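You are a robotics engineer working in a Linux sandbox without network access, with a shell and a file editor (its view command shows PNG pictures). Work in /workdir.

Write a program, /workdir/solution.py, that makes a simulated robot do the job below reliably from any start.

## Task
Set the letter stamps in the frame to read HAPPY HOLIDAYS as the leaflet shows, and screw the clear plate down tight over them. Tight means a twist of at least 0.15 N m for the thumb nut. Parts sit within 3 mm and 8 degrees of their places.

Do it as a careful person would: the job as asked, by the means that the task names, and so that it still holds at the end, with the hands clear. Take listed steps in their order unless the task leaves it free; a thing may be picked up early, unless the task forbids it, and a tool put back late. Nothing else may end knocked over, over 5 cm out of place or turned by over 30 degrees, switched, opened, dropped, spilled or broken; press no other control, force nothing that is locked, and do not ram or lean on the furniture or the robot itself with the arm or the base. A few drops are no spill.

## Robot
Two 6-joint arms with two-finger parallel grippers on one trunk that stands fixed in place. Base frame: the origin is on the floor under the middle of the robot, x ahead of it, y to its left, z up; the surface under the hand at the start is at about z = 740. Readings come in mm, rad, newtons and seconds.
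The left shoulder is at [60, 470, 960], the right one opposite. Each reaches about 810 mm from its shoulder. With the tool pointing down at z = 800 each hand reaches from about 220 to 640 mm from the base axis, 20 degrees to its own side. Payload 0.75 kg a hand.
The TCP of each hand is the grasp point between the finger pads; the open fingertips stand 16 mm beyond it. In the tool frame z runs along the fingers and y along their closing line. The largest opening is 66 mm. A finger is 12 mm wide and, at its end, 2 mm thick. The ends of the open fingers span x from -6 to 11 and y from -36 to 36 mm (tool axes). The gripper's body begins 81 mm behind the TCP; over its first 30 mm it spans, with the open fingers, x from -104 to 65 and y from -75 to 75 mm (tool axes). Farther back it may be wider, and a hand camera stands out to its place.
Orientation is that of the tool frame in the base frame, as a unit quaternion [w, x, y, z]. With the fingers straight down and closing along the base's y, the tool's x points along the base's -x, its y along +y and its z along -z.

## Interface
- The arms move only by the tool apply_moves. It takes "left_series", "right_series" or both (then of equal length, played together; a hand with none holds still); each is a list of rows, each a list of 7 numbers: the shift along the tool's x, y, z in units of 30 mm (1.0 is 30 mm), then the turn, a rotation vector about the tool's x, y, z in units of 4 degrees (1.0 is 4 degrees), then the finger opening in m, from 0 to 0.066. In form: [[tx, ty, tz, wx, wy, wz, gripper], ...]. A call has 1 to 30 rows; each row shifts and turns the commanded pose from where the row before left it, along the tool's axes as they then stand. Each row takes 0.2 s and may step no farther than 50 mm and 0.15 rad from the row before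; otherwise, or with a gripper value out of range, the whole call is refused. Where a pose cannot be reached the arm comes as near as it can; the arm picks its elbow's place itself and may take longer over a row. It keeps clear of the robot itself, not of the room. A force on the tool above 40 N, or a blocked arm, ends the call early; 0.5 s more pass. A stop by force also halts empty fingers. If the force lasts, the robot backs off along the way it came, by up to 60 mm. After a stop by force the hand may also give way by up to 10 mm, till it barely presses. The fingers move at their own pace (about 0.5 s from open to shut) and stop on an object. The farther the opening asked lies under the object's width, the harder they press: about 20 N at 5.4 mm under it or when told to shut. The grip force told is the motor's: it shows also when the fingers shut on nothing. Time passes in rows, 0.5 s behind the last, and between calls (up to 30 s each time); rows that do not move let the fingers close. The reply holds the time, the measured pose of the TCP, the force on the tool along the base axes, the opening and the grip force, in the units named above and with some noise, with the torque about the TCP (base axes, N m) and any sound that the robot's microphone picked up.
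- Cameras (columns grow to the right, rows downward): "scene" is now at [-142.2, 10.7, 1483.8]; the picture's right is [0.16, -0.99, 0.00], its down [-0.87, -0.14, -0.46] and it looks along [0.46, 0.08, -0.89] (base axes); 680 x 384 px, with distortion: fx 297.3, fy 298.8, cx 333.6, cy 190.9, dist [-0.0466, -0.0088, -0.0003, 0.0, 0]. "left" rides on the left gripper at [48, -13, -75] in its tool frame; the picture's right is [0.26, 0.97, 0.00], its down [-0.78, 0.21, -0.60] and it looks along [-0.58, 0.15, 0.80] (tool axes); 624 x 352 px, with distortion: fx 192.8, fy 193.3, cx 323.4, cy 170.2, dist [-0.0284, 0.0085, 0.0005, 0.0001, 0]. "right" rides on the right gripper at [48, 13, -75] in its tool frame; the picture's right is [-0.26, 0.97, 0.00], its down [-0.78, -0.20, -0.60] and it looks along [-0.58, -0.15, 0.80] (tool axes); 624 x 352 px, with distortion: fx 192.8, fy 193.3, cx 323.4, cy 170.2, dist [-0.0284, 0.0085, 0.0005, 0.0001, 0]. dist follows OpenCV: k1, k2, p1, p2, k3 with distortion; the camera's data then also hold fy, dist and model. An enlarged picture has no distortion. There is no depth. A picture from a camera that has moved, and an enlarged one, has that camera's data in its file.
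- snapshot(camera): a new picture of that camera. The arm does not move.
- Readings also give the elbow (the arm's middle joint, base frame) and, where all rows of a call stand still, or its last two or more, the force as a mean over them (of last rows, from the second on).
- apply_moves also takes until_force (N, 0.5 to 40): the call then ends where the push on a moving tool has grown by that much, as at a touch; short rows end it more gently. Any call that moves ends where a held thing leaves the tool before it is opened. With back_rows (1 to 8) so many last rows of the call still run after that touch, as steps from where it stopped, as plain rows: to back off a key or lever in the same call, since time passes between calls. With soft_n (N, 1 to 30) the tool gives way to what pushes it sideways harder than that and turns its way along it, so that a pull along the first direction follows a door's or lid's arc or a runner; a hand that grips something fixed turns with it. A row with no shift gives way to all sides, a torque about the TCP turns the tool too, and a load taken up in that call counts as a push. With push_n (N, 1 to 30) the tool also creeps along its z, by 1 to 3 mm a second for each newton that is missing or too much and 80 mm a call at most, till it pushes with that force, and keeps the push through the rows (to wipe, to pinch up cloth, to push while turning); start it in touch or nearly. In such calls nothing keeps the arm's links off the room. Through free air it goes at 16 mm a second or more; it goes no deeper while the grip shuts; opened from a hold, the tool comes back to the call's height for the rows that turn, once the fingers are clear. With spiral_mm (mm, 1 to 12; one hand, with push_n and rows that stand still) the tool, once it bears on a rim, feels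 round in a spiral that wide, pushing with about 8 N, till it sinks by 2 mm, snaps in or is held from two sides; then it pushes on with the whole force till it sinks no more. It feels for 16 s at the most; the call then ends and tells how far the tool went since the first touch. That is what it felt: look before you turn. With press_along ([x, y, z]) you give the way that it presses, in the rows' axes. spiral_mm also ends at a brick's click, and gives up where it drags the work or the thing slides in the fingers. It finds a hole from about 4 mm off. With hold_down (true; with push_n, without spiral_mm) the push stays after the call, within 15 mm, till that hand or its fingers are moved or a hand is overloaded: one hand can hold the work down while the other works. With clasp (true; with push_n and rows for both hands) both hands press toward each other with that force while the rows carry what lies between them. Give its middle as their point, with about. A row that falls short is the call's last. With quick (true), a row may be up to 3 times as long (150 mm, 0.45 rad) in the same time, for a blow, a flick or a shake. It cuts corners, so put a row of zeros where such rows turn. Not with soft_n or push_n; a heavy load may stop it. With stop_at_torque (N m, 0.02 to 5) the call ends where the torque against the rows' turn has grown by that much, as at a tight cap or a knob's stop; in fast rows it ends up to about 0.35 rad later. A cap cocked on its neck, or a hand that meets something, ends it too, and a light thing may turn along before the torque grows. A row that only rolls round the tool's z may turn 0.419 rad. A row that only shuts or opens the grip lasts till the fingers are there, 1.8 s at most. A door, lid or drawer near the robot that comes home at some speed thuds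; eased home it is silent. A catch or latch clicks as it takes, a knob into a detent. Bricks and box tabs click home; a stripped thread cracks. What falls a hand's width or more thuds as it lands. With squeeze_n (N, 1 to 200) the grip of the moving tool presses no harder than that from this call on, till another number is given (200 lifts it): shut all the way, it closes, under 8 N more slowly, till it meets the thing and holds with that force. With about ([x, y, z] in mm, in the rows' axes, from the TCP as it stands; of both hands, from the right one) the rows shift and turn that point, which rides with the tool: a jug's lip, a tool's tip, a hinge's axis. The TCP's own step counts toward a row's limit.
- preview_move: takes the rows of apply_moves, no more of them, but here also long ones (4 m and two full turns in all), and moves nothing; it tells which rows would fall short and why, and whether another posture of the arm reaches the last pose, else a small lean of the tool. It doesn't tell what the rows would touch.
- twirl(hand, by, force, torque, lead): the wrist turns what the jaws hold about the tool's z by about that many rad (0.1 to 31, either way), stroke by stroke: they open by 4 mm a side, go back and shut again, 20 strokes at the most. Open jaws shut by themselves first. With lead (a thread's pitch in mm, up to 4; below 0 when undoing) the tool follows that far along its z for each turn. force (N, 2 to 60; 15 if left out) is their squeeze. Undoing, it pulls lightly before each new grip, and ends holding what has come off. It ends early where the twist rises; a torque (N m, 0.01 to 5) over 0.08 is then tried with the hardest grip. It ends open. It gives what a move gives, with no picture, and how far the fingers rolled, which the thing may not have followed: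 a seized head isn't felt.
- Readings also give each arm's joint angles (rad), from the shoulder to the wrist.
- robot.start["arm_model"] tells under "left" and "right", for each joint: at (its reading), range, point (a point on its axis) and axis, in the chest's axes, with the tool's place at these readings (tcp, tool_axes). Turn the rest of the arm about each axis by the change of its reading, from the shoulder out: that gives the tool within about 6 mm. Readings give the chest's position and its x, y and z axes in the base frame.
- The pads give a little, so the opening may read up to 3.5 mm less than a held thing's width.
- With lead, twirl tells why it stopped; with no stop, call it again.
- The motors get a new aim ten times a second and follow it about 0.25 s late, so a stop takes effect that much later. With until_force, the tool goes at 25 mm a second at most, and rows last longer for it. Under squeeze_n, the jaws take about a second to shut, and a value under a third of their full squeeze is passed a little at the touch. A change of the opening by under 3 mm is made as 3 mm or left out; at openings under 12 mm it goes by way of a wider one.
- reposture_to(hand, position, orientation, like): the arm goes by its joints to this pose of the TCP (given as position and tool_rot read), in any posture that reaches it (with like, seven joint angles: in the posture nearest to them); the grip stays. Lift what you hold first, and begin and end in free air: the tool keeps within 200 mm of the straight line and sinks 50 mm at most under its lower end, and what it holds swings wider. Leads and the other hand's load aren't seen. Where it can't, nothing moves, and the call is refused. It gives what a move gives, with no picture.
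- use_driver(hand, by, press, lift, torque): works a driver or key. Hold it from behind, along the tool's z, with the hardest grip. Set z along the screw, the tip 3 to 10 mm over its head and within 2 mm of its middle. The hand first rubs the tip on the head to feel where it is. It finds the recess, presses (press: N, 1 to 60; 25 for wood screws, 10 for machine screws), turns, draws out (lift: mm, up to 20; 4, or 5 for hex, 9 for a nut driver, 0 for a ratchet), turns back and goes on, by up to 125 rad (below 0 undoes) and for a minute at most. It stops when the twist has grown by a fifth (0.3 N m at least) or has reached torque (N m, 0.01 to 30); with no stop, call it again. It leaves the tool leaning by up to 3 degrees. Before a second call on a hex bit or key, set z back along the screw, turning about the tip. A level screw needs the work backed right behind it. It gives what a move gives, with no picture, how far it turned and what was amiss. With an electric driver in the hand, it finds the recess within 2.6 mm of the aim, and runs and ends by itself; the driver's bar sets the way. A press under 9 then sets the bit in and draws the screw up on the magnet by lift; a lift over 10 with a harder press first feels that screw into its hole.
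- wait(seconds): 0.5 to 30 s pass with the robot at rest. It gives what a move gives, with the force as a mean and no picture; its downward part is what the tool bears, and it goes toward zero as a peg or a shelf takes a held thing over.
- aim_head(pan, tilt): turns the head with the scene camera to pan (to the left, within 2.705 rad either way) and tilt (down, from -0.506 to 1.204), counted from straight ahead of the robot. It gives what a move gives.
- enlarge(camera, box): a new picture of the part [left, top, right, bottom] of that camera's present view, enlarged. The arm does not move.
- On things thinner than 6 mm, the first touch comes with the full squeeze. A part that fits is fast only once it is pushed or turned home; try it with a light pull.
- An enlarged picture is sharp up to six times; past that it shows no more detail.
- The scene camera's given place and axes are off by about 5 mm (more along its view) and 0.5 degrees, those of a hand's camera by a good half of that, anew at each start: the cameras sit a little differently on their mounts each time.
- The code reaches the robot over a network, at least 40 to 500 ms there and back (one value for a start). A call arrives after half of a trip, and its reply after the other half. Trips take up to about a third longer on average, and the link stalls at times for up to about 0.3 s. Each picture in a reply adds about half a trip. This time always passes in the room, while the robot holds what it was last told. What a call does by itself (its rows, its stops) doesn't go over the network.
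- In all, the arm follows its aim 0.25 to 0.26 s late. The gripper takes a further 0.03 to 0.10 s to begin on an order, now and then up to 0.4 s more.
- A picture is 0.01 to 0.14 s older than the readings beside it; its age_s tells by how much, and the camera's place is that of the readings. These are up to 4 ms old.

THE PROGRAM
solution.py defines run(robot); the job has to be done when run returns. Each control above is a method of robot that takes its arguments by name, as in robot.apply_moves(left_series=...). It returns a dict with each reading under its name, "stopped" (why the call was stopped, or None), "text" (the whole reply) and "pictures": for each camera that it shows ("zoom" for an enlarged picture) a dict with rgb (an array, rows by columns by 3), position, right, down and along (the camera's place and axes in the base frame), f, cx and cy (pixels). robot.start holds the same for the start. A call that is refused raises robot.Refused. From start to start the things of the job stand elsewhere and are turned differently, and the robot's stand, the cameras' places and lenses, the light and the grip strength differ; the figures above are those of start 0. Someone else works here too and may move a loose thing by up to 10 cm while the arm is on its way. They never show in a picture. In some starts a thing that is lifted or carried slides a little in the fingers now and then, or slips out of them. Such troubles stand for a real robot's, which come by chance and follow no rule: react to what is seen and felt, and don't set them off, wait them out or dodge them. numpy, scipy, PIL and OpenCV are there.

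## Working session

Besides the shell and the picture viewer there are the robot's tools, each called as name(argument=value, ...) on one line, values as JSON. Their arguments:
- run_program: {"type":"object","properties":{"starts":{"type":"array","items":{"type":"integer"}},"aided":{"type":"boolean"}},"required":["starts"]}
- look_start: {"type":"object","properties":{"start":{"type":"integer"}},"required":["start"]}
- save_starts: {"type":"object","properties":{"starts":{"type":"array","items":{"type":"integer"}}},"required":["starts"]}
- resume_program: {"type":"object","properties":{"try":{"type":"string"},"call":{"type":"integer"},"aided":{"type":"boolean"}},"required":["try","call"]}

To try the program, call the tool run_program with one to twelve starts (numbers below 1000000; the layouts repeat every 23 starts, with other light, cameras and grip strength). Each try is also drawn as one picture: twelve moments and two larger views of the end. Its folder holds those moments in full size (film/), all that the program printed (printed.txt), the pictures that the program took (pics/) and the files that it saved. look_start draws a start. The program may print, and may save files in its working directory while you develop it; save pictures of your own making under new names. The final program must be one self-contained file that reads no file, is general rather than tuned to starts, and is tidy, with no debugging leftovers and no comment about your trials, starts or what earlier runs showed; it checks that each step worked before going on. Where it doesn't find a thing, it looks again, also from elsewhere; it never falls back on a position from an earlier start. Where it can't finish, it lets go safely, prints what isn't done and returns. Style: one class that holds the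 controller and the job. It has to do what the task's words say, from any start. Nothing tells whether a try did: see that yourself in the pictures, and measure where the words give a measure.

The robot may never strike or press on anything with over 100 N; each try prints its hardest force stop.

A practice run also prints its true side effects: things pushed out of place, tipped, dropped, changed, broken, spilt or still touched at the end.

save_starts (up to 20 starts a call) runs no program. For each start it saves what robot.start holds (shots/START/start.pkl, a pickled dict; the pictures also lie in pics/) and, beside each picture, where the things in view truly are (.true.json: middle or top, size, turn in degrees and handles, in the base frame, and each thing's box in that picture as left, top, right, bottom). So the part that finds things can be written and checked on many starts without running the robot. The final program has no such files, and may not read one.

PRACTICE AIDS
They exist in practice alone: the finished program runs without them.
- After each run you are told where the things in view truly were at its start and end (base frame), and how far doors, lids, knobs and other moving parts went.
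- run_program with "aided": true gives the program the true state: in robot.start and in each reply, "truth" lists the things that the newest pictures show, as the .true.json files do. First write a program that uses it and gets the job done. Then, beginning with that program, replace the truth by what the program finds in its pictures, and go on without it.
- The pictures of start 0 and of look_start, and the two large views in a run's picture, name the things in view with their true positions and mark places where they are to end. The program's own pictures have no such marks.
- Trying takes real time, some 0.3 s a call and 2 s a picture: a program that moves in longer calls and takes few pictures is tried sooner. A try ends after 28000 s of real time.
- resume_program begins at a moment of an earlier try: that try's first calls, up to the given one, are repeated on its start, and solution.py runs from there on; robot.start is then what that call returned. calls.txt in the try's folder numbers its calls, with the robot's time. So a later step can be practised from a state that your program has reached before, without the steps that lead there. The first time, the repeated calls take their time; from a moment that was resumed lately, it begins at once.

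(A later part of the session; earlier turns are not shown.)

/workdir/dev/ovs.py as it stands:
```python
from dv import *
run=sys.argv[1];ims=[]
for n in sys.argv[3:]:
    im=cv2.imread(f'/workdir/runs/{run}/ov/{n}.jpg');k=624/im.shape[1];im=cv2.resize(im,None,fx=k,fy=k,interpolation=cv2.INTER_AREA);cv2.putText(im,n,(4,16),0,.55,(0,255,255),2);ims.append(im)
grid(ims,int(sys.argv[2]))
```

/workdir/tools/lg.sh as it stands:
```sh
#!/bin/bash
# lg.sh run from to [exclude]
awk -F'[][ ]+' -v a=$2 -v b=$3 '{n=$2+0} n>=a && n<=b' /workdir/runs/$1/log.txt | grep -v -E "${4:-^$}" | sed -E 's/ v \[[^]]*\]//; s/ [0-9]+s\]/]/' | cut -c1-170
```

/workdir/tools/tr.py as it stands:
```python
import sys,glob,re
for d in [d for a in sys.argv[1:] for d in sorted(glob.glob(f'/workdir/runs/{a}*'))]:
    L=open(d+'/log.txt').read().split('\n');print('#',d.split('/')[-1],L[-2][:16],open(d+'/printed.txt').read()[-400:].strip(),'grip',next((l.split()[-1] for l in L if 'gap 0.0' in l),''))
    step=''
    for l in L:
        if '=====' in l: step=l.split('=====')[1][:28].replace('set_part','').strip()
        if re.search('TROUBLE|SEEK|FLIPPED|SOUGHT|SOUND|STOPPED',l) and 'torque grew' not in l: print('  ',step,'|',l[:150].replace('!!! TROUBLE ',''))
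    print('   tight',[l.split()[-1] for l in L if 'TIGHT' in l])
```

run_program(starts=[82,88,94,95,96,97,98,99,100,101,102,103])

```text
start 82: the program ran to its end; ended at 2514 s after 1174 calls; force stops 0; side effects: none; picture: runs/036_start82/film.png
truly, at the start (base frame, mm): stamp frame middle [524.0, 13.0, 764.0], turned 8.0 degrees; red letter stamp middle [504.0, 447.0, 755.0], turned -99.0 degrees; red letter stamp middle [600.0, 304.0, 764.0], turned -90.0 degrees; blue letter stamp middle [600.0, 256.0, 764.0], turned -90.0 degrees; green letter stamp middle [637.0, 154.0, 755.0], turned 176.0 degrees; green letter stamp middle [432.0, 125.0, 755.0], turned 41.0 degrees; yellow letter stamp middle [550.0, 304.0, 764.0], turned -90.0 degrees; purple letter stamp middle [550.0, 256.0, 764.0], turned -90.0 degrees; orange letter stamp middle [350.0, 121.0, 755.0], turned 1.0 degrees; pink letter stamp middle [383.0, 260.0, 755.0], turned -173.0 degrees; pink letter stamp middle [500.0, 304.0, 764.0], turned -90.0 degrees; teal letter stamp middle [500.0, 256.0, 764.0], turned -90.0 degrees; brown letter stamp middle [432.0, 174.0, 755.0], turned -12.0 degrees; brown letter stamp middle [583.0, -83.0, 755.0], turned 76.0 degrees; clear keeper plate middle [564.0, -243.0, 774.0], turned -90.0 degrees; thumb nut middle [446.0, -391.0, 747.0], turned -44.0 degrees
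truly, at the end (base frame, mm): stamp frame middle [347.0, 40.0, 764.0], turned -78.0 degrees; red letter stamp middle [334.0, 5.0, 757.0], turned -78.0 degrees; red letter stamp middle [362.0, 65.0, 757.0], turned -78.0 degrees; blue letter stamp middle [329.0, 26.0, 757.0], turned -78.0 degrees; green letter stamp middle [312.0, 108.0, 757.0], turned -78.0 degrees; green letter stamp middle [357.0, 85.0, 757.0], turned -78.0 degrees; yellow letter stamp middle [325.0, 46.0, 757.0], turned 102.0 degrees; purple letter stamp middle [321.0, 67.0, 757.0], turned -78.0 degrees; orange letter stamp middle [317.0, 87.0, 757.0], turned -78.0 degrees; pink letter stamp middle [370.0, 24.0, 757.0], turned -78.0 degrees; pink letter stamp middle [366.0, 44.0, 757.0], turned -78.0 degrees; teal letter stamp middle [343.0, -36.0, 757.0], turned -78.0 degrees; brown letter stamp middle [338.0, -16.0, 757.0], turned -78.0 degrees; brown letter stamp middle [375.0, 3.0, 757.0], turned -78.0 degrees; clear keeper plate middle [347.0, 40.0, 786.0], turned -78.0 degrees; thumb nut middle [367.0, -58.0, 784.0], turned 46.0 degrees
Done. Twist on the nuts: 0.23 N m, 0.20 N m

start 88: the program ran to its end; ended at 2501 s after 966 calls; force stops 0; side effects: none; picture: runs/036_start88/film.png
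truly, at the start (base frame, mm): stamp frame middle [490.0, 84.0, 764.0], turned -9.0 degrees; red letter stamp middle [705.0, 380.0, 755.0], turned 124.0 degrees; red letter stamp middle [600.0, 354.0, 764.0], turned -90.0 degrees; blue letter stamp middle [600.0, 306.0, 764.0], turned -90.0 degrees; green letter stamp middle [651.0, 181.0, 755.0], turned -166.0 degrees; green letter stamp middle [658.0, 344.0, 755.0], turned -171.0 degrees; yellow letter stamp middle [550.0, 354.0, 764.0], turned -90.0 degrees; purple letter stamp middle [550.0, 306.0, 764.0], turned -90.0 degrees; orange letter stamp middle [435.0, 516.0, 755.0], turned -126.0 degrees; pink letter stamp middle [442.0, 212.0, 755.0], turned -14.0 degrees; pink letter stamp middle [500.0, 354.0, 764.0], turned -90.0 degrees; teal letter stamp middle [500.0, 306.0, 764.0], turned -90.0 degrees; brown letter stamp middle [306.0, 281.0, 755.0], turned -145.0 degrees; brown letter stamp middle [404.0, -90.0, 755.0], turned -161.0 degrees; clear keeper plate middle [555.0, -228.0, 774.0], turned -85.0 degrees; thumb nut middle [342.0, -43.0, 747.0], turned -84.0 degrees
truly, at the end (base frame, mm): stamp frame middle [340.0, 49.0, 764.0], turned 90.0 degrees; red letter stamp middle [360.0, 80.0, 757.0], turned 90.0 degrees; red letter stamp middle [320.0, 28.0, 757.0], turned 90.0 degrees; blue letter stamp middle [360.0, 59.0, 757.0], turned 90.0 degrees; green letter stamp middle [361.0, -25.0, 757.0], turned 90.0 degrees; green letter stamp middle [321.0, 6.0, 757.0], turned 91.0 degrees; yellow letter stamp middle [361.0, 38.0, 757.0], turned -89.0 degrees; purple letter stamp middle [361.0, 17.0, 757.0], turned 90.0 degrees; orange letter stamp middle [361.0, -3.0, 757.0], turned -89.0 degrees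; pink letter stamp middle [321.0, 69.0, 757.0], turned 90.0 degrees; pink letter stamp middle [321.0, 48.0, 757.0], turned 90.0 degrees; teal letter stamp middle [360.0, 122.0, 757.0], turned 90.0 degrees; brown letter stamp middle [320.0, 90.0, 757.0], turned 91.0 degrees; brown letter stamp middle [360.0, 101.0, 757.0], turned 90.0 degrees; clear keeper plate middle [341.0, 49.0, 786.0], turned 90.0 degrees; thumb nut middle [340.0, 149.0, 784.0], turned -119.0 degrees
Stopped, as it does not sit right. Not done: thumb nut.

start 94: the program ran to its end; ended at 1460 s after 669 calls; force stops 0; side effects: none; picture: runs/036_start94/film.png
truly, at the start (base frame, mm): stamp frame middle [511.0, 9.0, 764.0], turned -135.0 degrees; red letter stamp middle [527.0, 151.0, 755.0], turned 10.0 degrees; red letter stamp middle [600.0, 304.0, 764.0], turned -90.0 degrees; blue letter stamp middle [600.0, 256.0, 764.0], turned -90.0 degrees; green letter stamp middle [676.0, 232.0, 755.0], turned -46.0 degrees; green letter stamp middle [391.0, 246.0, 755.0], turned -71.0 degrees; yellow letter stamp middle [550.0, 304.0, 764.0], turned -90.0 degrees; purple letter stamp middle [550.0, 256.0, 764.0], turned -90.0 degrees; orange letter stamp middle [658.0, 108.0, 755.0], turned -20.0 degrees; pink letter stamp middle [611.0, 150.0, 755.0], turned -73.0 degrees; pink letter stamp middle [500.0, 304.0, 764.0], turned -90.0 degrees; teal letter stamp middle [500.0, 256.0, 764.0], turned -90.0 degrees; brown letter stamp middle [462.0, 437.0, 755.0], turned -149.0 degrees; brown letter stamp middle [686.0, -255.0, 755.0], turned -153.0 degrees; clear keeper plate middle [580.0, -240.0, 774.0], turned -90.0 degrees; thumb nut middle [424.0, -336.0,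 747.0], turned 172.0 degrees
truly, at the end (base frame, mm): stamp frame middle [328.0, 61.0, 764.0], turned -97.0 degrees; red letter stamp middle [350.0, 80.0, 757.0], turned -97.0 degrees; red letter stamp middle [305.0, 32.0, 757.0], turned -97.0 degrees; blue letter stamp middle [307.0, 53.0, 757.0], turned -97.0 degrees; green letter stamp middle [317.0, 136.0, 757.0], turned -97.0 degrees; green letter stamp middle [353.0, 101.0, 757.0], turned -97.0 degrees; yellow letter stamp middle [310.0, 74.0, 757.0], turned 83.0 degrees; purple letter stamp middle [312.0, 95.0, 757.0], turned -97.0 degrees; orange letter stamp middle [315.0, 115.0, 757.0], turned 83.0 degrees; pink letter stamp middle [345.0, 38.0, 757.0], turned -97.0 degrees; pink letter stamp middle [348.0, 59.0, 757.0], turned -96.0 degrees; teal letter stamp middle [300.0, -10.0, 757.0], turned -96.0 degrees; brown letter stamp middle [343.0, 17.0, 757.0], turned -97.0 degrees; brown letter stamp middle [302.0, 12.0, 757.0], turned -97.0 degrees; clear keeper plate middle [328.0, 61.0, 786.0], turned -96.0 degrees; thumb nut middle [340.0, 160.0, 784.0], turned 121.0 degrees
Done. Twist on the nuts: 0.24 N m, 0.27 N m

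start 95: the program ran to its end; ended at 1291 s after 669 calls; force stops 0; side effects: none; picture: runs/036_start95/film.png
truly, at the start (base frame, mm): stamp frame middle [494.0, 45.0, 764.0], turned 6.0 degrees; red letter stamp middle [449.0, 237.0, 755.0], turned 7.0 degrees; red letter stamp middle [600.0, 304.0, 764.0], turned -90.0 degrees; blue letter stamp middle [600.0, 256.0, 764.0], turned -90.0 degrees; green letter stamp middle [474.0, 131.0, 755.0], turned 46.0 degrees; green letter stamp middle [439.0, 303.0, 755.0], turned 57.0 degrees; yellow letter stamp middle [550.0, 304.0, 764.0], turned -90.0 degrees; purple letter stamp middle [550.0, 256.0, 764.0], turned -90.0 degrees; orange letter stamp middle [559.0, -45.0, 755.0], turned -104.0 degrees; pink letter stamp middle [344.0, 216.0, 755.0], turned -111.0 degrees; pink letter stamp middle [500.0, 304.0, 764.0], turned -90.0 degrees; teal letter stamp middle [500.0, 256.0, 764.0], turned -90.0 degrees; brown letter stamp middle [330.0, 129.0, 755.0], turned -99.0 degrees; brown letter stamp middle [681.0, -301.0, 755.0], turned -10.0 degrees; clear keeper plate middle [580.0, -240.0, 774.0], turned -90.0 degrees; thumb nut middle [427.0, -311.0, 747.0], turned -12.0 degrees
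truly, at the end (base frame, mm): stamp frame middle [335.0, 45.0, 764.0], turned 81.0 degrees; red letter stamp middle [360.0, 73.0, 757.0], turned 81.0 degrees; red letter stamp middle [312.0, 27.0, 757.0], turned 81.0 degrees; blue letter stamp middle [357.0, 52.0, 757.0], turned 82.0 degrees; green letter stamp middle [309.0, 7.0, 757.0], turned 81.0 degrees; green letter stamp middle [343.0, -31.0, 757.0], turned 81.0 degrees; yellow letter stamp middle [353.0, 31.0, 757.0], turned 81.0 degrees; purple letter stamp middle [350.0, 11.0, 757.0], turned 81.0 degrees; orange letter stamp middle [347.0, -10.0, 757.0], turned -99.0 degrees; pink letter stamp middle [319.0, 69.0, 757.0], turned 81.0 degrees; pink letter stamp middle [316.0, 48.0, 757.0], turned 80.0 degrees; teal letter stamp middle [367.0, 114.0, 757.0], turned 81.0 degrees; brown letter stamp middle [322.0, 89.0, 757.0], turned 81.0 degrees; brown letter stamp middle [363.0, 93.0, 757.0], turned 81.0 degrees; clear keeper plate middle [335.0, 46.0, 786.0], turned -100.0 degrees; thumb nut middle [319.0, -54.0, 784.0], turned 148.0 degrees
Done. Twist on the nuts: 0.26 N m, 0.26 N m

start 96: the program ran to its end; ended at 1592 s after 758 calls; force stops 0; side effects: none; picture: runs/036_start96/film.png
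truly, at the start (base frame, mm): stamp frame middle [537.0, 25.0, 764.0], turned -86.0 degrees; red letter stamp middle [380.0, 119.0, 755.0], turned -76.0 degrees; red letter stamp middle [600.0, 304.0, 764.0], turned -90.0 degrees; blue letter stamp middle [600.0, 256.0, 764.0], turned -90.0 degrees; green letter stamp middle [554.0, 424.0, 755.0], turned -62.0 degrees; green letter stamp middle [642.0, 430.0, 755.0], turned -7.0 degrees; yellow letter stamp middle [550.0, 304.0, 764.0], turned -90.0 degrees; purple letter stamp middle [550.0, 256.0, 764.0], turned -90.0 degrees; orange letter stamp middle [430.0, 80.0, 755.0], turned 99.0 degrees; pink letter stamp middle [350.0, 210.0, 755.0], turned 157.0 degrees; pink letter stamp middle [500.0, 304.0, 764.0], turned -90.0 degrees; teal letter stamp middle [500.0, 256.0, 764.0], turned -90.0 degrees; brown letter stamp middle [616.0, -71.0, 755.0], turned 86.0 degrees; brown letter stamp middle [453.0, 10.0, 755.0], turned 108.0 degrees; clear keeper plate middle [580.0, -240.0, 774.0], turned -90.0 degrees; thumb nut middle [400.0, -350.0, 747.0], turned 77.0 degrees
truly, at the end (base frame, mm): stamp frame middle [346.0, 38.0, 764.0], turned -88.0 degrees; red letter stamp middle [328.0, 7.0, 757.0], turned -89.0 degrees; red letter stamp middle [366.0, 60.0, 757.0], turned -88.0 degrees; blue letter stamp middle [327.0, 28.0, 757.0], turned -88.0 degrees; green letter stamp middle [325.0, 111.0, 757.0], turned -88.0 degrees; yellow letter stamp middle [326.0, 48.0, 757.0], turned -89.0 degrees; purple letter stamp middle [326.0, 69.0, 757.0], turned -88.0 degrees; orange letter stamp middle [325.0, 90.0, 757.0], turned -88.0 degrees; pink letter stamp middle [367.0, 18.0, 757.0], turned -88.0 degrees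; pink letter stamp middle [366.0, 39.0, 757.0], turned -89.0 degrees; teal letter stamp middle [329.0, -36.0, 757.0], turned -89.0 degrees; brown letter stamp middle [368.0, -3.0, 757.0], turned -88.0 degrees; brown letter stamp middle [328.0, -14.0, 757.0], turned -88.0 degrees; clear keeper plate middle [347.0, 38.0, 786.0], turned -89.0 degrees; thumb nut middle [344.0, 138.0, 784.0], turned 28.0 degrees; thumb nut middle [349.0, -62.0, 784.0], turned -60.0 degrees
Done. Twist on the nuts: 0.24 N m, 0.23 N m

start 97: the program ran to its end; ended at 1487 s after 742 calls; force stops 0; side effects: none; picture: runs/036_start97/film.png
truly, at the start (base frame, mm): stamp frame middle [492.0, 59.0, 764.0], turned 80.0 degrees; red letter stamp middle [613.0, 489.0, 755.0], turned 105.0 degrees; red letter stamp middle [600.0, 354.0, 764.0], turned -90.0 degrees; blue letter stamp middle [600.0, 306.0, 764.0], turned -90.0 degrees; green letter stamp middle [322.0, 211.0, 755.0], turned 18.0 degrees; green letter stamp middle [662.0, 211.0, 755.0], turned 161.0 degrees; yellow letter stamp middle [550.0, 354.0, 764.0], turned -90.0 degrees; purple letter stamp middle [550.0, 306.0, 764.0], turned -90.0 degrees; orange letter stamp middle [621.0, 111.0, 755.0], turned 36.0 degrees; pink letter stamp middle [345.0, 286.0, 755.0], turned 15.0 degrees; pink letter stamp middle [500.0, 354.0, 764.0], turned -90.0 degrees; teal letter stamp middle [500.0, 306.0, 764.0], turned -90.0 degrees; brown letter stamp middle [395.0, 178.0, 755.0], turned -153.0 degrees; brown letter stamp middle [543.0, -109.0, 763.0], turned -44.0 degrees; clear keeper plate middle [603.0, -218.0, 774.0], turned -96.0 degrees; thumb nut middle [307.0, -34.0, 747.0], turned 122.0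 degrees
truly, at the end (base frame, mm): stamp frame middle [337.0, 55.0, 764.0], turned 79.0 degrees; red letter stamp middle [363.0, 82.0, 757.0], turned 79.0 degrees; red letter stamp middle [313.0, 38.0, 757.0], turned 79.0 degrees; blue letter stamp middle [359.0, 61.0, 757.0], turned 79.0 degrees; green letter stamp middle [309.0, 17.0, 757.0], turned 79.0 degrees; green letter stamp middle [343.0, -21.0, 757.0], turned 79.0 degrees; yellow letter stamp middle [355.0, 41.0, 757.0], turned -101.0 degrees; purple letter stamp middle [350.0, 20.0, 757.0], turned 79.0 degrees; orange letter stamp middle [347.0, -1.0, 757.0], turned 79.0 degrees; pink letter stamp middle [322.0, 79.0, 757.0], turned 79.0 degrees; pink letter stamp middle [317.0, 58.0, 757.0], turned 79.0 degrees; teal letter stamp middle [371.0, 123.0, 757.0], turned 80.0 degrees; brown letter stamp middle [325.0, 100.0, 757.0], turned 79.0 degrees; brown letter stamp middle [367.0, 102.0, 757.0], turned 79.0 degrees; clear keeper plate middle [337.0, 55.0, 786.0], turned -101.0 degrees; thumb nut middle [356.0, 153.0, 784.0], turned 70.0 degrees
Done. Twist on the nuts: 0.24 N m, 0.27 N m

start 98: the program ran to its end; ended at 1438 s after 735 calls; force stops 0; side effects: none; picture: runs/036_start98/film.png
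truly, at the start (base frame, mm): stamp frame middle [498.0, 35.0, 764.0], turned 170.0 degrees; red letter stamp middle [594.0, 450.0, 755.0], turned 32.0 degrees; red letter stamp middle [600.0, 304.0, 764.0], turned -90.0 degrees; blue letter stamp middle [600.0, 256.0, 764.0], turned -90.0 degrees; green letter stamp middle [417.0, 322.0, 755.0], turned 75.0 degrees; green letter stamp middle [394.0, 152.0, 755.0], turned 56.0 degrees; yellow letter stamp middle [550.0, 304.0, 764.0], turned -90.0 degrees; purple letter stamp middle [550.0, 256.0, 764.0], turned -90.0 degrees; orange letter stamp middle [540.0, 432.0, 755.0], turned 66.0 degrees; pink letter stamp middle [733.0, 333.0, 755.0], turned 120.0 degrees; pink letter stamp middle [500.0, 304.0, 764.0], turned -90.0 degrees; teal letter stamp middle [500.0, 256.0, 764.0], turned -90.0 degrees; brown letter stamp middle [767.0, 406.0, 755.0], turned 51.0 degrees; brown letter stamp middle [493.0, -57.0, 755.0], turned 156.0 degrees; clear keeper plate middle [607.0, -233.0, 774.0], turned -97.0 degrees; thumb nut middle [387.0, -319.0, 747.0], turned -100.0 degrees
truly, at the end (base frame, mm): stamp frame middle [352.0, 38.0, 764.0], turned 91.0 degrees; red letter stamp middle [372.0, 69.0, 757.0], turned 91.0 degrees; red letter stamp middle [333.0, 17.0, 757.0], turned 91.0 degrees; blue letter stamp middle [372.0, 48.0, 757.0], turned 91.0 degrees; green letter stamp middle [333.0, -4.0, 757.0], turned 91.0 degrees; green letter stamp middle [373.0, -35.0, 757.0], turned 91.0 degrees; yellow letter stamp middle [373.0, 28.0, 757.0], turned -89.0 degrees; purple letter stamp middle [373.0, 6.0, 757.0], turned 91.0 degrees; orange letter stamp middle [373.0, -14.0, 757.0], turned 91.0 degrees; pink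 letter stamp middle [332.0, 58.0, 757.0], turned 91.0 degrees; pink letter stamp middle [332.0, 37.0, 757.0], turned 91.0 degrees; teal letter stamp middle [371.0, 111.0, 757.0], turned 91.0 degrees; brown letter stamp middle [372.0, 90.0, 757.0], turned 91.0 degrees; brown letter stamp middle [332.0, 79.0, 757.0], turned 91.0 degrees; clear keeper plate middle [353.0, 38.0, 786.0], turned -89.0 degrees; thumb nut middle [354.0, -62.0, 784.0], turned -95.0 degrees
Done. Twist on the nuts: 0.23 N m, 0.24 N m

start 99: the program ran to its end; ended at 1376 s after 694 calls; force stops 0; side effects: none; picture: runs/036_start99/film.png
truly, at the start (base frame, mm): stamp frame middle [539.0, 75.0, 764.0], turned -90.0 degrees; red letter stamp middle [423.0, 269.0, 755.0], turned -24.0 degrees; red letter stamp middle [600.0, 354.0, 764.0], turned -90.0 degrees; blue letter stamp middle [600.0, 306.0, 764.0], turned -90.0 degrees; green letter stamp middle [409.0, 510.0, 755.0], turned 21.0 degrees; green letter stamp middle [388.0, 369.0, 755.0], turned -39.0 degrees; yellow letter stamp middle [550.0, 354.0, 764.0], turned -90.0 degrees; purple letter stamp middle [550.0, 306.0, 764.0], turned -90.0 degrees; orange letter stamp middle [412.0, -29.0, 755.0], turned -47.0 degrees; pink letter stamp middle [617.0, 73.0, 755.0], turned -135.0 degrees; pink letter stamp middle [500.0, 354.0, 764.0], turned -90.0 degrees; teal letter stamp middle [500.0, 306.0, 764.0], turned -90.0 degrees; brown letter stamp middle [497.0, 468.0, 755.0], turned -93.0 degrees; brown letter stamp middle [382.0, -297.0, 755.0], turned -104.0 degrees; clear keeper plate middle [563.0, -192.0, 774.0], turned -98.0 degrees; thumb nut middle [391.0, -178.0, 747.0], turned -162.0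 degrees
truly, at the end (base frame, mm): stamp frame middle [351.0, 53.0, 764.0], turned -88.0 degrees; red letter stamp middle [332.0, 21.0, 757.0], turned -88.0 degrees; red letter stamp middle [371.0, 74.0, 757.0], turned -88.0 degrees; blue letter stamp middle [332.0, 42.0, 757.0], turned -88.0 degrees; green letter stamp middle [328.0, 126.0, 757.0], turned -88.0 degrees; green letter stamp middle [370.0, 95.0, 757.0], turned -88.0 degrees; yellow letter stamp middle [331.0, 63.0, 757.0], turned 92.0 degrees; purple letter stamp middle [330.0, 83.0, 757.0], turned -88.0 degrees; orange letter stamp middle [329.0, 105.0, 757.0], turned -88.0 degrees; pink letter stamp middle [372.0, 33.0, 757.0], turned -87.0 degrees; pink letter stamp middle [371.0, 54.0, 757.0], turned -88.0 degrees; teal letter stamp middle [334.0, -21.0, 757.0], turned -88.0 degrees; brown letter stamp middle [372.0, 12.0, 757.0], turned -88.0 degrees; brown letter stamp middle [333.0, 0.0, 757.0], turned -88.0 degrees; clear keeper plate middle [352.0, 53.0, 786.0], turned -88.0 degrees; thumb nut middle [348.0, 153.0, 784.0], turned 120.0 degrees
Done. Twist on the nuts: 0.24 N m, 0.25 N m

start 100: the program ran to its end; ended at 1539 s after 735 calls; force stops 0; side effects: none; picture: runs/036_start100/film.png
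truly, at the start (base frame, mm): stamp frame middle [545.0, 15.0, 764.0], turned -1.0 degrees; red letter stamp middle [412.0, 94.0, 755.0], turned 165.0 degrees; red letter stamp middle [600.0, 304.0, 764.0], turned -90.0 degrees; blue letter stamp middle [600.0, 256.0, 764.0], turned -90.0 degrees; green letter stamp middle [313.0, 215.0, 755.0], turned -94.0 degrees; green letter stamp middle [392.0, 416.0, 755.0], turned -171.0 degrees; yellow letter stamp middle [550.0, 304.0, 764.0], turned -90.0 degrees; purple letter stamp middle [550.0, 256.0, 764.0], turned -90.0 degrees; orange letter stamp middle [518.0, 131.0, 755.0], turned 144.0 degrees; pink letter stamp middle [640.0, 314.0, 755.0], turned 119.0 degrees; pink letter stamp middle [500.0, 304.0, 764.0], turned -90.0 degrees; teal letter stamp middle [500.0, 256.0, 764.0], turned -90.0 degrees; brown letter stamp middle [662.0, 150.0, 755.0], turned 139.0 degrees; brown letter stamp middle [423.0, -277.0, 755.0], turned 25.0 degrees; clear keeper plate middle [591.0, -263.0, 774.0], turned -94.0 degrees; thumb nut middle [394.0, -164.0, 747.0], turned 100.0 degrees
truly, at the end (base frame, mm): stamp frame middle [345.0, 48.0, 764.0], turned -84.0 degrees; red letter stamp middle [362.0, 70.0, 757.0], turned -84.0 degrees; red letter stamp middle [328.0, 14.0, 757.0], turned -84.0 degrees; blue letter stamp middle [326.0, 35.0, 757.0], turned -84.0 degrees; green letter stamp middle [317.0, 119.0, 757.0], turned -83.0 degrees; green letter stamp middle [360.0, 92.0, 757.0], turned -84.0 degrees; yellow letter stamp middle [324.0, 56.0, 757.0], turned -84.0 degrees; purple letter stamp middle [322.0, 77.0, 757.0], turned -83.0 degrees; orange letter stamp middle [319.0, 98.0, 757.0], turned 96.0 degrees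; pink letter stamp middle [367.0, 29.0, 757.0], turned -84.0 degrees; pink letter stamp middle [365.0, 50.0, 757.0], turned -84.0 degrees; teal letter stamp middle [333.0, -28.0, 757.0], turned -84.0 degrees; brown letter stamp middle [331.0, -6.0, 757.0], turned -84.0 degrees; brown letter stamp middle [369.0, 8.0, 757.0], turned -84.0 degrees; clear keeper plate middle [345.0, 47.0, 786.0], turned -84.0 degrees; thumb nut middle [356.0, -52.0, 784.0], turned -92.0 degrees
Done. Twist on the nuts: 0.36 N m, 0.25 N m

start 101: the program ran to its end; ended at 1234 s after 706 calls; force stops 0; side effects: none; picture: runs/036_start101/film.png
truly, at the start (base frame, mm): stamp frame middle [494.0, 119.0, 764.0], turned -109.0 degrees; red letter stamp middle [460.0, 565.0, 755.0], turned -85.0 degrees; red letter stamp middle [600.0, 404.0, 764.0], turned -90.0 degrees; blue letter stamp middle [600.0, 356.0, 764.0], turned -90.0 degrees; green letter stamp middle [617.0, 127.0, 755.0], turned -71.0 degrees; green letter stamp middle [358.0, 519.0, 755.0], turned 20.0 degrees; yellow letter stamp middle [550.0, 404.0, 764.0], turned -90.0 degrees; purple letter stamp middle [550.0, 356.0, 764.0], turned -90.0 degrees; orange letter stamp middle [685.0, 390.0, 755.0], turned -12.0 degrees; pink letter stamp middle [382.0, 367.0, 755.0], turned -173.0 degrees; pink letter stamp middle [500.0, 404.0, 764.0], turned -90.0 degrees; teal letter stamp middle [500.0, 356.0, 764.0], turned -90.0 degrees; brown letter stamp middle [606.0, 230.0, 755.0], turned 24.0 degrees; brown letter stamp middle [583.0, -321.0, 755.0], turned 64.0 degrees; clear keeper plate middle [576.0, -137.0, 774.0], turned -88.0 degrees; thumb nut middle [670.0, -157.0, 747.0],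 turned -163.0 degrees
truly, at the end (base frame, mm): stamp frame middle [321.0, 67.0, 764.0], turned -98.0 degrees; red letter stamp middle [297.0, 39.0, 757.0], turned -98.0 degrees; red letter stamp middle [344.0, 85.0, 757.0], turned -98.0 degrees; blue letter stamp middle [300.0, 60.0, 757.0], turned -98.0 degrees; green letter stamp middle [311.0, 143.0, 757.0], turned -98.0 degrees; green letter stamp middle [347.0, 105.0, 757.0], turned -98.0 degrees; yellow letter stamp middle [303.0, 80.0, 757.0], turned 82.0 degrees; purple letter stamp middle [306.0, 101.0, 757.0], turned -98.0 degrees; orange letter stamp middle [308.0, 122.0, 757.0], turned 82.0 degrees; pink letter stamp middle [338.0, 44.0, 757.0], turned -98.0 degrees; pink letter stamp middle [341.0, 64.0, 757.0], turned -98.0 degrees; teal letter stamp middle [290.0, -3.0, 757.0], turned -98.0 degrees; brown letter stamp middle [294.0, 18.0, 757.0], turned -98.0 degrees; brown letter stamp middle [335.0, 23.0, 757.0], turned -98.0 degrees; clear keeper plate middle [320.0, 67.0, 786.0], turned -98.0 degrees; thumb nut middle [307.0, -32.0, 784.0], turned -46.0 degrees
Done. Twist on the nuts: 0.25 N m, 0.23 N m

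start 102: the program ran to its end; ended at 1331 s after 750 calls; force stops 0; side effects: none; picture: runs/036_start102/film.png
truly, at the start (base frame, mm): stamp frame middle [520.0, 22.0, 764.0], turned -93.0 degrees; red letter stamp middle [359.0, 164.0, 755.0], turned -128.0 degrees; red letter stamp middle [600.0, 304.0, 764.0], turned -90.0 degrees; blue letter stamp middle [600.0, 256.0, 764.0], turned -90.0 degrees; green letter stamp middle [623.0, 114.0, 755.0], turned -3.0 degrees; green letter stamp middle [504.0, 426.0, 755.0], turned 126.0 degrees; yellow letter stamp middle [550.0, 304.0, 764.0], turned -90.0 degrees; purple letter stamp middle [550.0, 256.0, 764.0], turned -90.0 degrees; orange letter stamp middle [664.0, 179.0, 755.0], turned -15.0 degrees; pink letter stamp middle [684.0, 345.0, 755.0], turned -104.0 degrees; pink letter stamp middle [500.0, 304.0, 764.0], turned -90.0 degrees; teal letter stamp middle [500.0, 256.0, 764.0], turned -90.0 degrees; brown letter stamp middle [401.0, 314.0, 755.0], turned -4.0 degrees; brown letter stamp middle [431.0, 111.0, 755.0], turned -5.0 degrees; clear keeper plate middle [593.0, -253.0, 774.0], turned -92.0 degrees; thumb nut middle [422.0, -215.0, 747.0], turned 153.0 degrees
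truly, at the end (base frame, mm): stamp frame middle [333.0, 44.0, 764.0], turned -89.0 degrees; red letter stamp middle [314.0, 12.0, 757.0], turned -89.0 degrees; red letter stamp middle [353.0, 65.0, 757.0], turned -89.0 degrees; blue letter stamp middle [314.0, 33.0, 757.0], turned -89.0 degrees; green letter stamp middle [312.0, 117.0, 757.0], turned -89.0 degrees; green letter stamp middle [353.0, 86.0, 757.0], turned -89.0 degrees; yellow letter stamp middle [313.0, 54.0, 757.0], turned -89.0 degrees; purple letter stamp middle [313.0, 75.0, 757.0], turned -89.0 degrees; orange letter stamp middle [313.0, 96.0, 757.0], turned 91.0 degrees; pink letter stamp middle [354.0, 23.0, 757.0], turned -89.0 degrees; pink letter stamp middle [353.0, 44.0, 757.0], turned -89.0 degrees; teal letter stamp middle [315.0, -30.0, 757.0], turned -89.0 degrees; brown letter stamp middle [354.0, 2.0, 757.0], turned -89.0 degrees; brown letter stamp middle [314.0, -9.0, 757.0], turned -89.0 degrees; clear keeper plate middle [333.0, 43.0, 786.0], turned 91.0 degrees; thumb nut middle [332.0, 144.0, 784.0], turned -170.0 degrees
Done. Twist on the nuts: 0.27 N m, 0.24 N m

start 103: the program ran to its end; ended at 1475 s after 725 calls; force stops 0; side effects: none; picture: runs/036_start103/film.png
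truly, at the start (base frame, mm): stamp frame middle [523.0, -2.0, 764.0], turned -34.0 degrees; red letter stamp middle [540.0, 438.0, 755.0], turned 83.0 degrees; red letter stamp middle [600.0, 304.0, 764.0], turned -90.0 degrees; blue letter stamp middle [600.0, 256.0, 764.0], turned -90.0 degrees; green letter stamp middle [390.0, 355.0, 755.0], turned -144.0 degrees; green letter stamp middle [425.0, 432.0, 755.0], turned 20.0 degrees; yellow letter stamp middle [550.0, 304.0, 764.0], turned -90.0 degrees; purple letter stamp middle [550.0, 256.0, 764.0], turned -90.0 degrees; orange letter stamp middle [486.0, 145.0, 755.0], turned -176.0 degrees; pink letter stamp middle [612.0, 141.0, 755.0], turned 102.0 degrees; pink letter stamp middle [500.0, 304.0, 764.0], turned -90.0 degrees; teal letter stamp middle [500.0, 256.0, 764.0], turned -90.0 degrees; brown letter stamp middle [408.0, 196.0, 755.0], turned 29.0 degrees; brown letter stamp middle [521.0, -139.0, 763.0], turned 79.0 degrees; clear keeper plate middle [563.0, -246.0, 774.0], turned -99.0 degrees; thumb nut middle [618.0, -286.0, 749.0], turned 88.0 degrees
truly, at the end (base frame, mm): stamp frame middle [334.0, 59.0, 764.0], turned -82.0 degrees; red letter stamp middle [319.0, 25.0, 757.0], turned -82.0 degrees; blue letter stamp middle [316.0, 46.0, 757.0], turned -82.0 degrees; green letter stamp middle [304.0, 129.0, 757.0], turned -82.0 degrees; green letter stamp middle [348.0, 103.0, 757.0], turned -82.0 degrees; yellow letter stamp middle [313.0, 67.0, 757.0], turned 98.0 degrees; purple letter stamp middle [310.0, 88.0, 757.0], turned -82.0 degrees; orange letter stamp middle [307.0, 108.0, 757.0], turned 98.0 degrees; pink letter stamp middle [357.0, 41.0, 757.0], turned -82.0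 degrees; pink letter stamp middle [354.0, 62.0, 757.0], turned -82.0 degrees; teal letter stamp middle [325.0, -16.0, 757.0], turned -81.0 degrees; brown letter stamp middle [360.0, 21.0, 757.0], turned -82.0 degrees; brown letter stamp middle [322.0, 4.0, 757.0], turned -82.0 degrees; clear keeper plate middle [334.0, 58.0, 786.0], turned 98.0 degrees; thumb nut middle [348.0, -40.0, 784.0], turned -61.0 degrees; thumb nut middle [320.0, 158.0, 784.0], turned -160.0 degrees
Done. Twist on the nuts: 0.28 N m, 0.25 N m
```

```bash
cd /workdir && python3 tools/tr.py 036 2>&1 | cut -c1-150 | tail -90
```

```text
   screw_on (100.0, 0, 32) | [1060 2280s] no grasp leads to its place
   tight ['0.23', '0.20']
# 036_start88 [963 2488s] !!!  Stopped, as it does not sit right. Not done: thumb nut. grip 20.8
   screw_on (-100.0, 0, 32) | [502 953s] it is not where it was
   screw_on (-100.0, 0, 32) | [516 977s]   FLIPPED [287.0, -153.0, 745.3] y7.0 t179.5
   screw_on (-100.0, 0, 32) | [534 1026s]   FLIPPED [419.2, 3.1, 739.6] y90.2 t2.2
   screw_on (-100.0, 0, 32) | [540 1050s]   FLIPPED [420.4, 1.1, 746.3] y89.8 t179.6
   screw_on (-100.0, 0, 32) | [546 1074s]   FLIPPED [419.1, 3.3, 740.4] y90.2 t1.7
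   screw_on (-100.0, 0, 32) | [552 1098s]   FLIPPED [420.3, 1.1, 746.8] y90.1 t179.3
   screw_on (-100.0, 0, 32) | [552 1098s] no grasp holds good
   screw_on (100.0, 0, 32) | [665 1355s]   FLIPPED [419.2, 3.2, 740.3] y90.7 t1.1
   screw_on (100.0, 0, 32) | [671 1378s]   FLIPPED [420.2, 1.1, 746.4] y90.5 t179.4
   screw_on (100.0, 0, 32) | [677 1403s]   FLIPPED [419.3, 3.0, 740.2] y90.3 t1.7
   screw_on (100.0, 0, 32) | [683 1427s]   FLIPPED [421.5, 1.8, 746.5] y90.0 t179.3
   screw_on (100.0, 0, 32) | [683 1427s] no grasp holds good
   screw_on (100.0, 0, 32) | [690 1460s]   FLIPPED [419.1, 3.0, 740.5] y90.3 t1.1
   screw_on (100.0, 0, 32) | [696 1483s]   FLIPPED [420.2, 1.3, 746.6] y90.4 t179.4
   screw_on (100.0, 0, 32) | [702 1508s]   FLIPPED [419.4, 2.9, 740.4] y90.3 t1.2
   screw_on (100.0, 0, 32) | [708 1532s]   FLIPPED [420.1, 1.2, 746.7] y90.3 t179.4
   screw_on (100.0, 0, 32) | [708 1532s] no grasp holds good
   screw_on (100.0, 0, 32) | [715 1565s]   FLIPPED [419.5, 3.0, 740.5] y90.4 t1.5
   screw_on (100.0, 0, 32) | [721 1589s]   FLIPPED [421.3, 1.9, 746.2] y90.2 t179.3
   screw_on (100.0, 0, 32) | [727 1615s]   FLIPPED [418.8, 2.9, 739.4] y90.3 t2.6
   screw_on (100.0, 0, 32) | [733 1638s]   FLIPPED [420.3, 1.0, 746.3] y89.8 t179.6
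   screw_on (100.0, 0, 32) | [733 1638s] no grasp holds good
   screw_on (100.0, 0, 32) | [740 1671s]   FLIPPED [418.8, 3.6, 737.4] y90.2 t7.0
   screw_on (100.0, 0, 32) | [743 1678s]   FLIPPED [420.1, 2.0, 745.5] y89.9 t179.5
   screw_on (100.0, 0, 32) | [746 1686s]   FLIPPED [419.3, 3.0, 739.7] y90.3 t2.7
   screw_on (100.0, 0, 32) | [752 1710s]   FLIPPED [420.1, 0.7, 746.9] y90.1 t179.3
   screw_on (100.0, 0, 32) | [752 1710s] no grasp holds good
   screw_on (100.0, 0, 32) | [759 1743s]   FLIPPED [418.6, 4.1, 737.4] y90.0 t7.5
   screw_on (100.0, 0, 32) | [759 1743s] no grasp leads to its place
   screw_on (100.0, 0, 32) | [766 1774s]   FLIPPED [421.2, 1.5, 746.9] y90.1 t179.6
   screw_on (100.0, 0, 32) | [772 1798s]   FLIPPED [418.9, 2.8, 739.9] y90.2 t2.8
   screw_on (100.0, 0, 32) | [778 1822s]   FLIPPED [420.1, 0.6, 747.1] y90.1 t179.4
   screw_on (100.0, 0, 32) | [784 1847s]   FLIPPED [418.6, 3.8, 738.7] y90.0 t7.8
   screw_on (100.0, 0, 32) | [784 1847s] no grasp holds good
   screw_on (100.0, 0, 32) | [791 1874s]   FLIPPED [420.7, 1.5, 746.2] y90.1 t179.6
   screw_on (100.0, 0, 32) | [797 1900s]   FLIPPED [418.3, 3.8, 737.3] y89.9 t7.8
   screw_on (100.0, 0, 32) | [797 1900s] no grasp leads to its place
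   screw_on (100.0, 0, 32) | [804 1933s]   FLIPPED [421.0, 1.2, 746.9] y90.3 t179.6
   screw_on (100.0, 0, 32) | [810 1958s]   FLIPPED [419.2, 2.9, 740.5] y90.3 t1.3
   screw_on (100.0, 0, 32) | [816 1981s]   FLIPPED [419.9, 0.8, 746.5] y90.1 t179.5
   screw_on (100.0, 0, 32) | [822 2006s]   FLIPPED [419.1, 3.1, 740.1] y90.3 t1.6
   screw_on (100.0, 0, 32) | [822 2006s] no grasp holds good
   screw_on (100.0, 0, 32) | [829 2032s]   FLIPPED [420.0, 1.2, 746.7] y90.1 t179.3
   screw_on (100.0, 0, 32) | [835 2057s]   FLIPPED [419.3, 3.0, 740.5] y90.3 t1.2
   screw_on (100.0, 0, 32) | [841 2081s]   FLIPPED [421.3, 1.7, 746.2] y90.2 t179.3
   screw_on (100.0, 0, 32) | [847 2106s]   FLIPPED [418.9, 2.9, 739.3] y90.4 t2.4
   screw_on (100.0, 0, 32) | [847 2106s] no grasp holds good
   screw_on (100.0, 0, 32) | [854 2133s]   FLIPPED [420.2, 0.6, 747.0] y90.4 t179.4
   screw_on (100.0, 0, 32) | [860 2158s]   FLIPPED [419.4, 2.9, 740.4] y90.3 t1.2
   screw_on (100.0, 0, 32) | [866 2181s]   FLIPPED [420.3, 1.1, 746.5] y90.5 t179.4
   screw_on (100.0, 0, 32) | [872 2205s]   FLIPPED [419.3, 3.1, 740.4] y90.2 t1.3
   screw_on (100.0, 0, 32) | [872 2205s] no grasp holds good
   screw_on (100.0, 0, 32) | [879 2232s]   FLIPPED [420.3, 1.1, 746.2] y90.2 t179.7
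   screw_on (100.0, 0, 32) | [891 2274s]   FLIPPED [419.4, 2.9, 740.6] y90.3 t1.4
   screw_on (100.0, 0, 32) | [891 2274s] no grasp holds good
   screw_on (100.0, 0, 32) | [898 2301s]   FLIPPED [421.3, 2.1, 746.2] y90.3 t179.4
   screw_on (100.0, 0, 32) | [904 2327s]   FLIPPED [418.3, 3.6, 737.8] y90.0 t7.0
   screw_on (100.0, 0, 32) | [907 2334s]   FLIPPED [420.3, 2.1, 745.9] y90.0 t179.6
   screw_on (100.0, 0, 32) | [910 2343s]   FLIPPED [418.3, 3.6, 737.5] y90.1 t7.1
   screw_on (100.0, 0, 32) | [910 2343s] no grasp holds good
   screw_on (100.0, 0, 32) | [914 2354s]   FLIPPED [420.3, 2.0, 745.8] y90.0 t179.6
   screw_on (100.0, 0, 32) | [917 2362s]   FLIPPED [419.0, 3.0, 739.6] y90.2 t2.2
   screw_on (100.0, 0, 32) | [923 2386s]   FLIPPED [420.1, 1.0, 746.7] y89.9 t179.4
   screw_on (100.0, 0, 32) | [929 2411s]   FLIPPED [418.7, 3.6, 737.8] y89.8 t5.8
   screw_on (100.0, 0, 32) | [929 2411s] no grasp holds good
   screw_on (100.0, 0, 32) | [933 2422s]   FLIPPED [420.3, 1.0, 746.0] y89.8 t168.0
   screw_on (100.0, 0, 32) | [963 2488s]   FLIPPED [336.6, 149.1, 783.0] y-59.1 t179.4
   screw_on (100.0, 0, 32) | [963 2488s] it does not sit right
   tight ['0.23']
# 036_start94 [666 1446s]  SEA Done. Twist on the nuts: 0.24 N m, 0.27 N m grip 29.8
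   screw_on (100.0, 0, 32) | [566 1208s] it does not go down
   tight ['0.24', '0.27']
# 036_start95 [666 1280s]  SEA Done. Twist on the nuts: 0.26 N m, 0.26 N m grip 32.0
   stamp H (-73.5, -2 | [250 475s] it does not go down
   stamp L (-31.5, -2 | [309 588s] it does not go down
   tight ['0.26', '0.26']
# 036_start96 [755 1579s]  SEA Done. Twist on the nuts: 0.24 N m, 0.23 N m grip 30.9
   tight ['0.24', '0.23']
# 036_start97 [739 1476s]  SEA Done. Twist on the nuts: 0.24 N m, 0.27 N m grip 32.8
   haul_frame 12 | [87 194s] it is not where it was
   screw_on (100.0, 0, 32) | [641 1268s] it does not go down
   tight ['0.24', '0.27']
# 036_start98 [732 1426s]  SEA Done. Twist on the nuts: 0.23 N m, 0.24 N m grip 22.2
   tight ['0.23', '0.24']
# 036_start99 [691 1364s]  SEA Done. Twist on the nuts: 0.24 N m, 0.25 N m grip 32.4
   stamp Y (42.0, 20. | [270 536s] it does not go down
   tight ['0.24', '0.25']
```

```bash
cd /workdir && tools/lg.sh 036_start88 492 548 "settle|sink|gap 5" | cut -c1-135 | head -70
```

```text
[493]   m201 thumb nut 0.71 [341.0, -51.6, 816.2] y90.8 t0.6 d [-0.4, 0.0, -1.0] 0.5
[493]   grip True [0.2, -0.0, 14.6] moved [-0.3, -0.1, 1.0] [0.1, 0.4, 0.2]
[493]   m202 frame 0.71 [338.8, 47.8, 757.2] y91.5 t0.0 d [0.2, 0.9, -0.3] 0.3
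[493]   m203 frame 0.71 [338.8, 47.8, 757.2] y91.5 t0.0 d [0.2, 0.9, -0.3] 0.3
[493]   m204 frame 0.71 [338.8, 47.8, 757.2] y91.5 t0.0 d [0.2, 0.9, -0.3] 0.3
[495]   m205 thumb nut 0.73 [341.7, -51.5, 800.5] y91.7 t0.4 d [0.2, -0.1, 0.4] 0.3
[495]   grip True [0.4, 0.1, 14.3] moved [0.2, 0.1, -0.4] [0.1, 0.1, -0.2]
[495]   m206 frame 0.71 [338.9, 47.8, 757.0] y91.3 t0.0 d [-2.5, -0.0, -0.5] 1.3
[495]   m207 frame 0.71 [338.9, 47.8, 757.0] y91.3 t0.0 d [0.1, -0.0, -0.5] 0.2
[495]   m208 frame 0.71 [338.9, 47.8, 757.0] y91.3 t0.0 d [-2.5, -0.0, -0.5] 1.3
[500]   gap 35 35.3 0.1
[502]   m209 frame 0.73 [338.8, 47.7, 757.5] y91.3 t0.1 d [-0.1, -0.2, -0.0] 0.1
[502]   m210 frame 0.73 [338.8, 47.7, 757.5] y91.3 t0.1 d [-0.1, -0.2, -0.0] 0.1
[502]   m211 frame 0.73 [338.8, 47.7, 757.5] y91.3 t0.1 d [-0.1, -0.2, -0.0] 0.1
[502]   m212 thumb nut 0.06 [344.7, -53.3, 793.1] y73.3 t2.0 d [1.9, -1.8, -1.2] 18.3
[502]   m213 thumb nut 0.06 [350.2, -55.3, 783.8] y105.1 t22.6 d [7.4, -3.7, -10.5] 43.7
[502]   m214 thumb nut 0.09 [352.5, -60.1, 793.7] y116.0 t82.6 d [9.8, -8.5, -0.7] 147.2
[502] !!! TROUBLE it is not where it was
[512] SURVEY thumb nut [284.5, -152.5, 749.2] y5.8 t0.0
[512]   overview m215
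[512]  plan thumb nut right lean -0 depth 3.5 w25  [0.96, -0.87, 1.74, -0.0, 0.68, -0.42] 0.2s
[512]  plan thumb nut right lean 20 depth 3.5 w25  [0.74, -0.25, 0.55, 0.02, 0.91, -0.02] 0.1s
[512]  plan thumb nut right lean -0 depth 3.5 w25  [0.96, -0.87, 1.74, -0.0, 0.68, -0.42] 0.1s
[516]   m216 thumb nut 0.69 [287.0, -153.0, 745.3] y7.0 t0.5 d [2.5, -0.6, -3.9] 1.3
[516]   FLIPPED [287.0, -153.0, 745.3] y7.0 t179.5
[516]  plan thumb nut right lean -9 depth 0.5 w25  [0.99, -0.78, 1.6, -0.09, 0.9, -0.35] 2.9s
[519]   gap 0.0 24.3 21.1
[521]   m217 thumb nut 0.53 [285.9, -154.1, 779.2] y7.4 t175.4 d [-0.8, -0.4, 0.4] 4.5
[521]   m218 thumb nut 0.51 [285.9, -154.0, 779.2] y7.5 t175.5 d [-0.8, -0.4, 0.3] 4.3
[521]   m219 thumb nut 0.53 [285.9, -154.1, 779.2] y7.4 t175.4 d [-0.8, -0.4, 0.4] 44.4
[521]   grip True [0.1, 0.6, 15.3] moved [0.6, 0.8, -0.3] [-3.8, 2.0, -1.0]
[521]  plan thumb nut right lean -9 False [420.0, 0.0, 744.8] y90.0 t180.0 [0.96, -0.35, 0.7, -0.12, 1.09, -1.83] 2.8s
[524]   m220 thumb nut 0.63 [420.2, 1.1, 779.4] y89.2 t175.6 d [-0.2, 0.7, -0.5] 4.4
[524]   grip True [-0.4, 0.1, 15.8] moved [-0.5, -0.5, 0.5] [3.9, -1.3, 1.4]
[528]   gap 35 35.3 0.0
[529]  plan thumb nut right lean -40 depth 0.5 w25  [0.71, -0.43, 1.05, 0.9, 0.82, 1.45] 3.4s
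[534]   m221 thumb nut 0.45 [419.2, 3.1, 739.6] y90.2 t177.8 d [-1.8, 2.0, -5.2] 2.2
[534]   m222 thumb nut 0.45 [419.2, 3.5, 738.7] y90.3 t175.0 d [-1.8, 2.5, -6.1] 21.6
[534]   m223 thumb nut 0.57 [418.9, 3.5, 738.0] y90.3 t0.7 d [-2.1, 2.5, -6.8] 87.6
[534]   FLIPPED [419.2, 3.1, 739.6] y90.2 t2.2
[534]  plan thumb nut left lean 8 depth -2.5 w25  [-0.95, -0.35, 0.72, 0.11, 1.08, -0.7] 1.2s
[540]   m224 thumb nut 0.70 [420.4, 1.1, 746.3] y89.8 t0.4 d [1.2, -2.0, 6.6] 2.5
[540]   FLIPPED [420.4, 1.1, 746.3] y89.8 t179.6
[540]  plan thumb nut right lean -40 depth 0.5 w25  [0.71, -0.43, 1.06, 0.89, 0.81, 1.46] 3.1s
[546]   m225 thumb nut 0.44 [419.1, 3.3, 740.4] y90.2 t178.3 d [-1.3, 2.2, -5.9] 2.1
[546]   m226 thumb nut 0.46 [419.3, 3.2, 741.9] y78.2 t176.7 d [-1.1, 2.1, -4.4] 26.2
[546]   m227 thumb nut 0.51 [418.7, 3.0, 742.8] y59.9 t15.0 d [-1.7, 1.9, -3.5] 95.3
[546]   FLIPPED [419.1, 3.3, 740.4] y90.2 t1.7
[546]  plan thumb nut left lean 9 depth -2.5 w25  [-0.96, -0.36, 0.73, 0.13, 1.08, -0.71] 1.2s
```

```bash
cd /workdir && python3 tools/tr.py 036_start82 | cut -c1-110 | awk 'NR<=14 || NR%4==0' | head -30; python3 tools/tr.py 036_start10 | cut -c1-110
```

```text
# 036_start82 [1171 2501s]  SE Done. Twist on the nuts: 0.23 N m, 0.20 N m grip 22.0
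   stamp Y (42.0, 20. | [254 493s] it is not where it was
   stamp H (-73.5, -2 | [323 629s] it does not go down
   screw_on (100.0, 0, 32) | [651 1208s] STOPPED apply_moves stopped in row 11 (right hand): the held thing le
   screw_on (100.0, 0, 32) | [652 1213s] it slipped out of the fingers
   screw_on (100.0, 0, 32) | [668 1236s]   FLIPPED [412.2, -343.0, 746.4] y10.5 t179.5
   screw_on (100.0, 0, 32) | [717 1373s]   FLIPPED [428.7, 0.8, 743.1] y-135.7 t172.0
   screw_on (100.0, 0, 32) | [721 1389s]   FLIPPED [427.1, 1.3, 738.9] y-135.7 t6.8
   screw_on (100.0, 0, 32) | [725 1401s]   FLIPPED [429.8, 1.7, 746.5] y-134.9 t179.7
   screw_on (100.0, 0, 32) | [728 1411s]   FLIPPED [429.1, 0.7, 746.6] y74.9 t167.9
   screw_on (100.0, 0, 32) | [728 1411s] no grasp holds good
   screw_on (100.0, 0, 32) | [735 1444s]   FLIPPED [429.8, 2.1, 745.5] y-75.6 t170.7
   screw_on (100.0, 0, 32) | [758 1513s]   FLIPPED [429.5, 0.1, 746.9] y-134.8 t179.5
   screw_on (100.0, 0, 32) | [767 1548s] no grasp holds good
   screw_on (100.0, 0, 32) | [806 1682s]   FLIPPED [430.9, 2.4, 745.6] y-75.4 t179.2
   screw_on (100.0, 0, 32) | [883 1862s]   FLIPPED [340.9, 259.0, 745.2] y90.6 t167.4
   screw_on (100.0, 0, 32) | [956 2033s] STOPPED apply_moves stopped in row 7 (left hand): the held thing left
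   screw_on (100.0, 0, 32) | [1060 2280s] no grasp leads to its place
# 036_start100 [732 1526s]  SEA Done. Twist on the nuts: 0.36 N m, 0.25 N m grip 28.9
   tight ['0.36', '0.25']
# 036_start101 [703 1221s]  SEA Done. Twist on the nuts: 0.25 N m, 0.23 N m grip 32.9
   screw_on (-100.0, 0, 32) | [494 820s] it does not go down
   tight ['0.25', '0.23']
# 036_start102 [747 1320s]  SEA Done. Twist on the nuts: 0.27 N m, 0.24 N m grip 33.1
   tight ['0.27', '0.24']
# 036_start103 [722 1463s]  SEA Done. Twist on the nuts: 0.28 N m, 0.25 N m grip 25.9
   stamp H (-42.0, 20 | [139 313s] it does not go down
   stamp P (21.0, 20. | [232 493s] it does not go down
   stamp P (21.0, 20. | [244 509s] it does not go down
   stamp H (-73.5, -2 | [293 594s] it does not go down
   screw_on (-100.0, 0, 32) | [518 1017s] it does not go down
   screw_on (-100.0, 0, 32) | [531 1035s] it does not go down
   tight ['0.28', '0.25']
```

```bash
cd /workdir/dev && python3 ovs.py 036_start88 3 212 216 217 220 221 223 224 225 227
```

```text
(no output)
```

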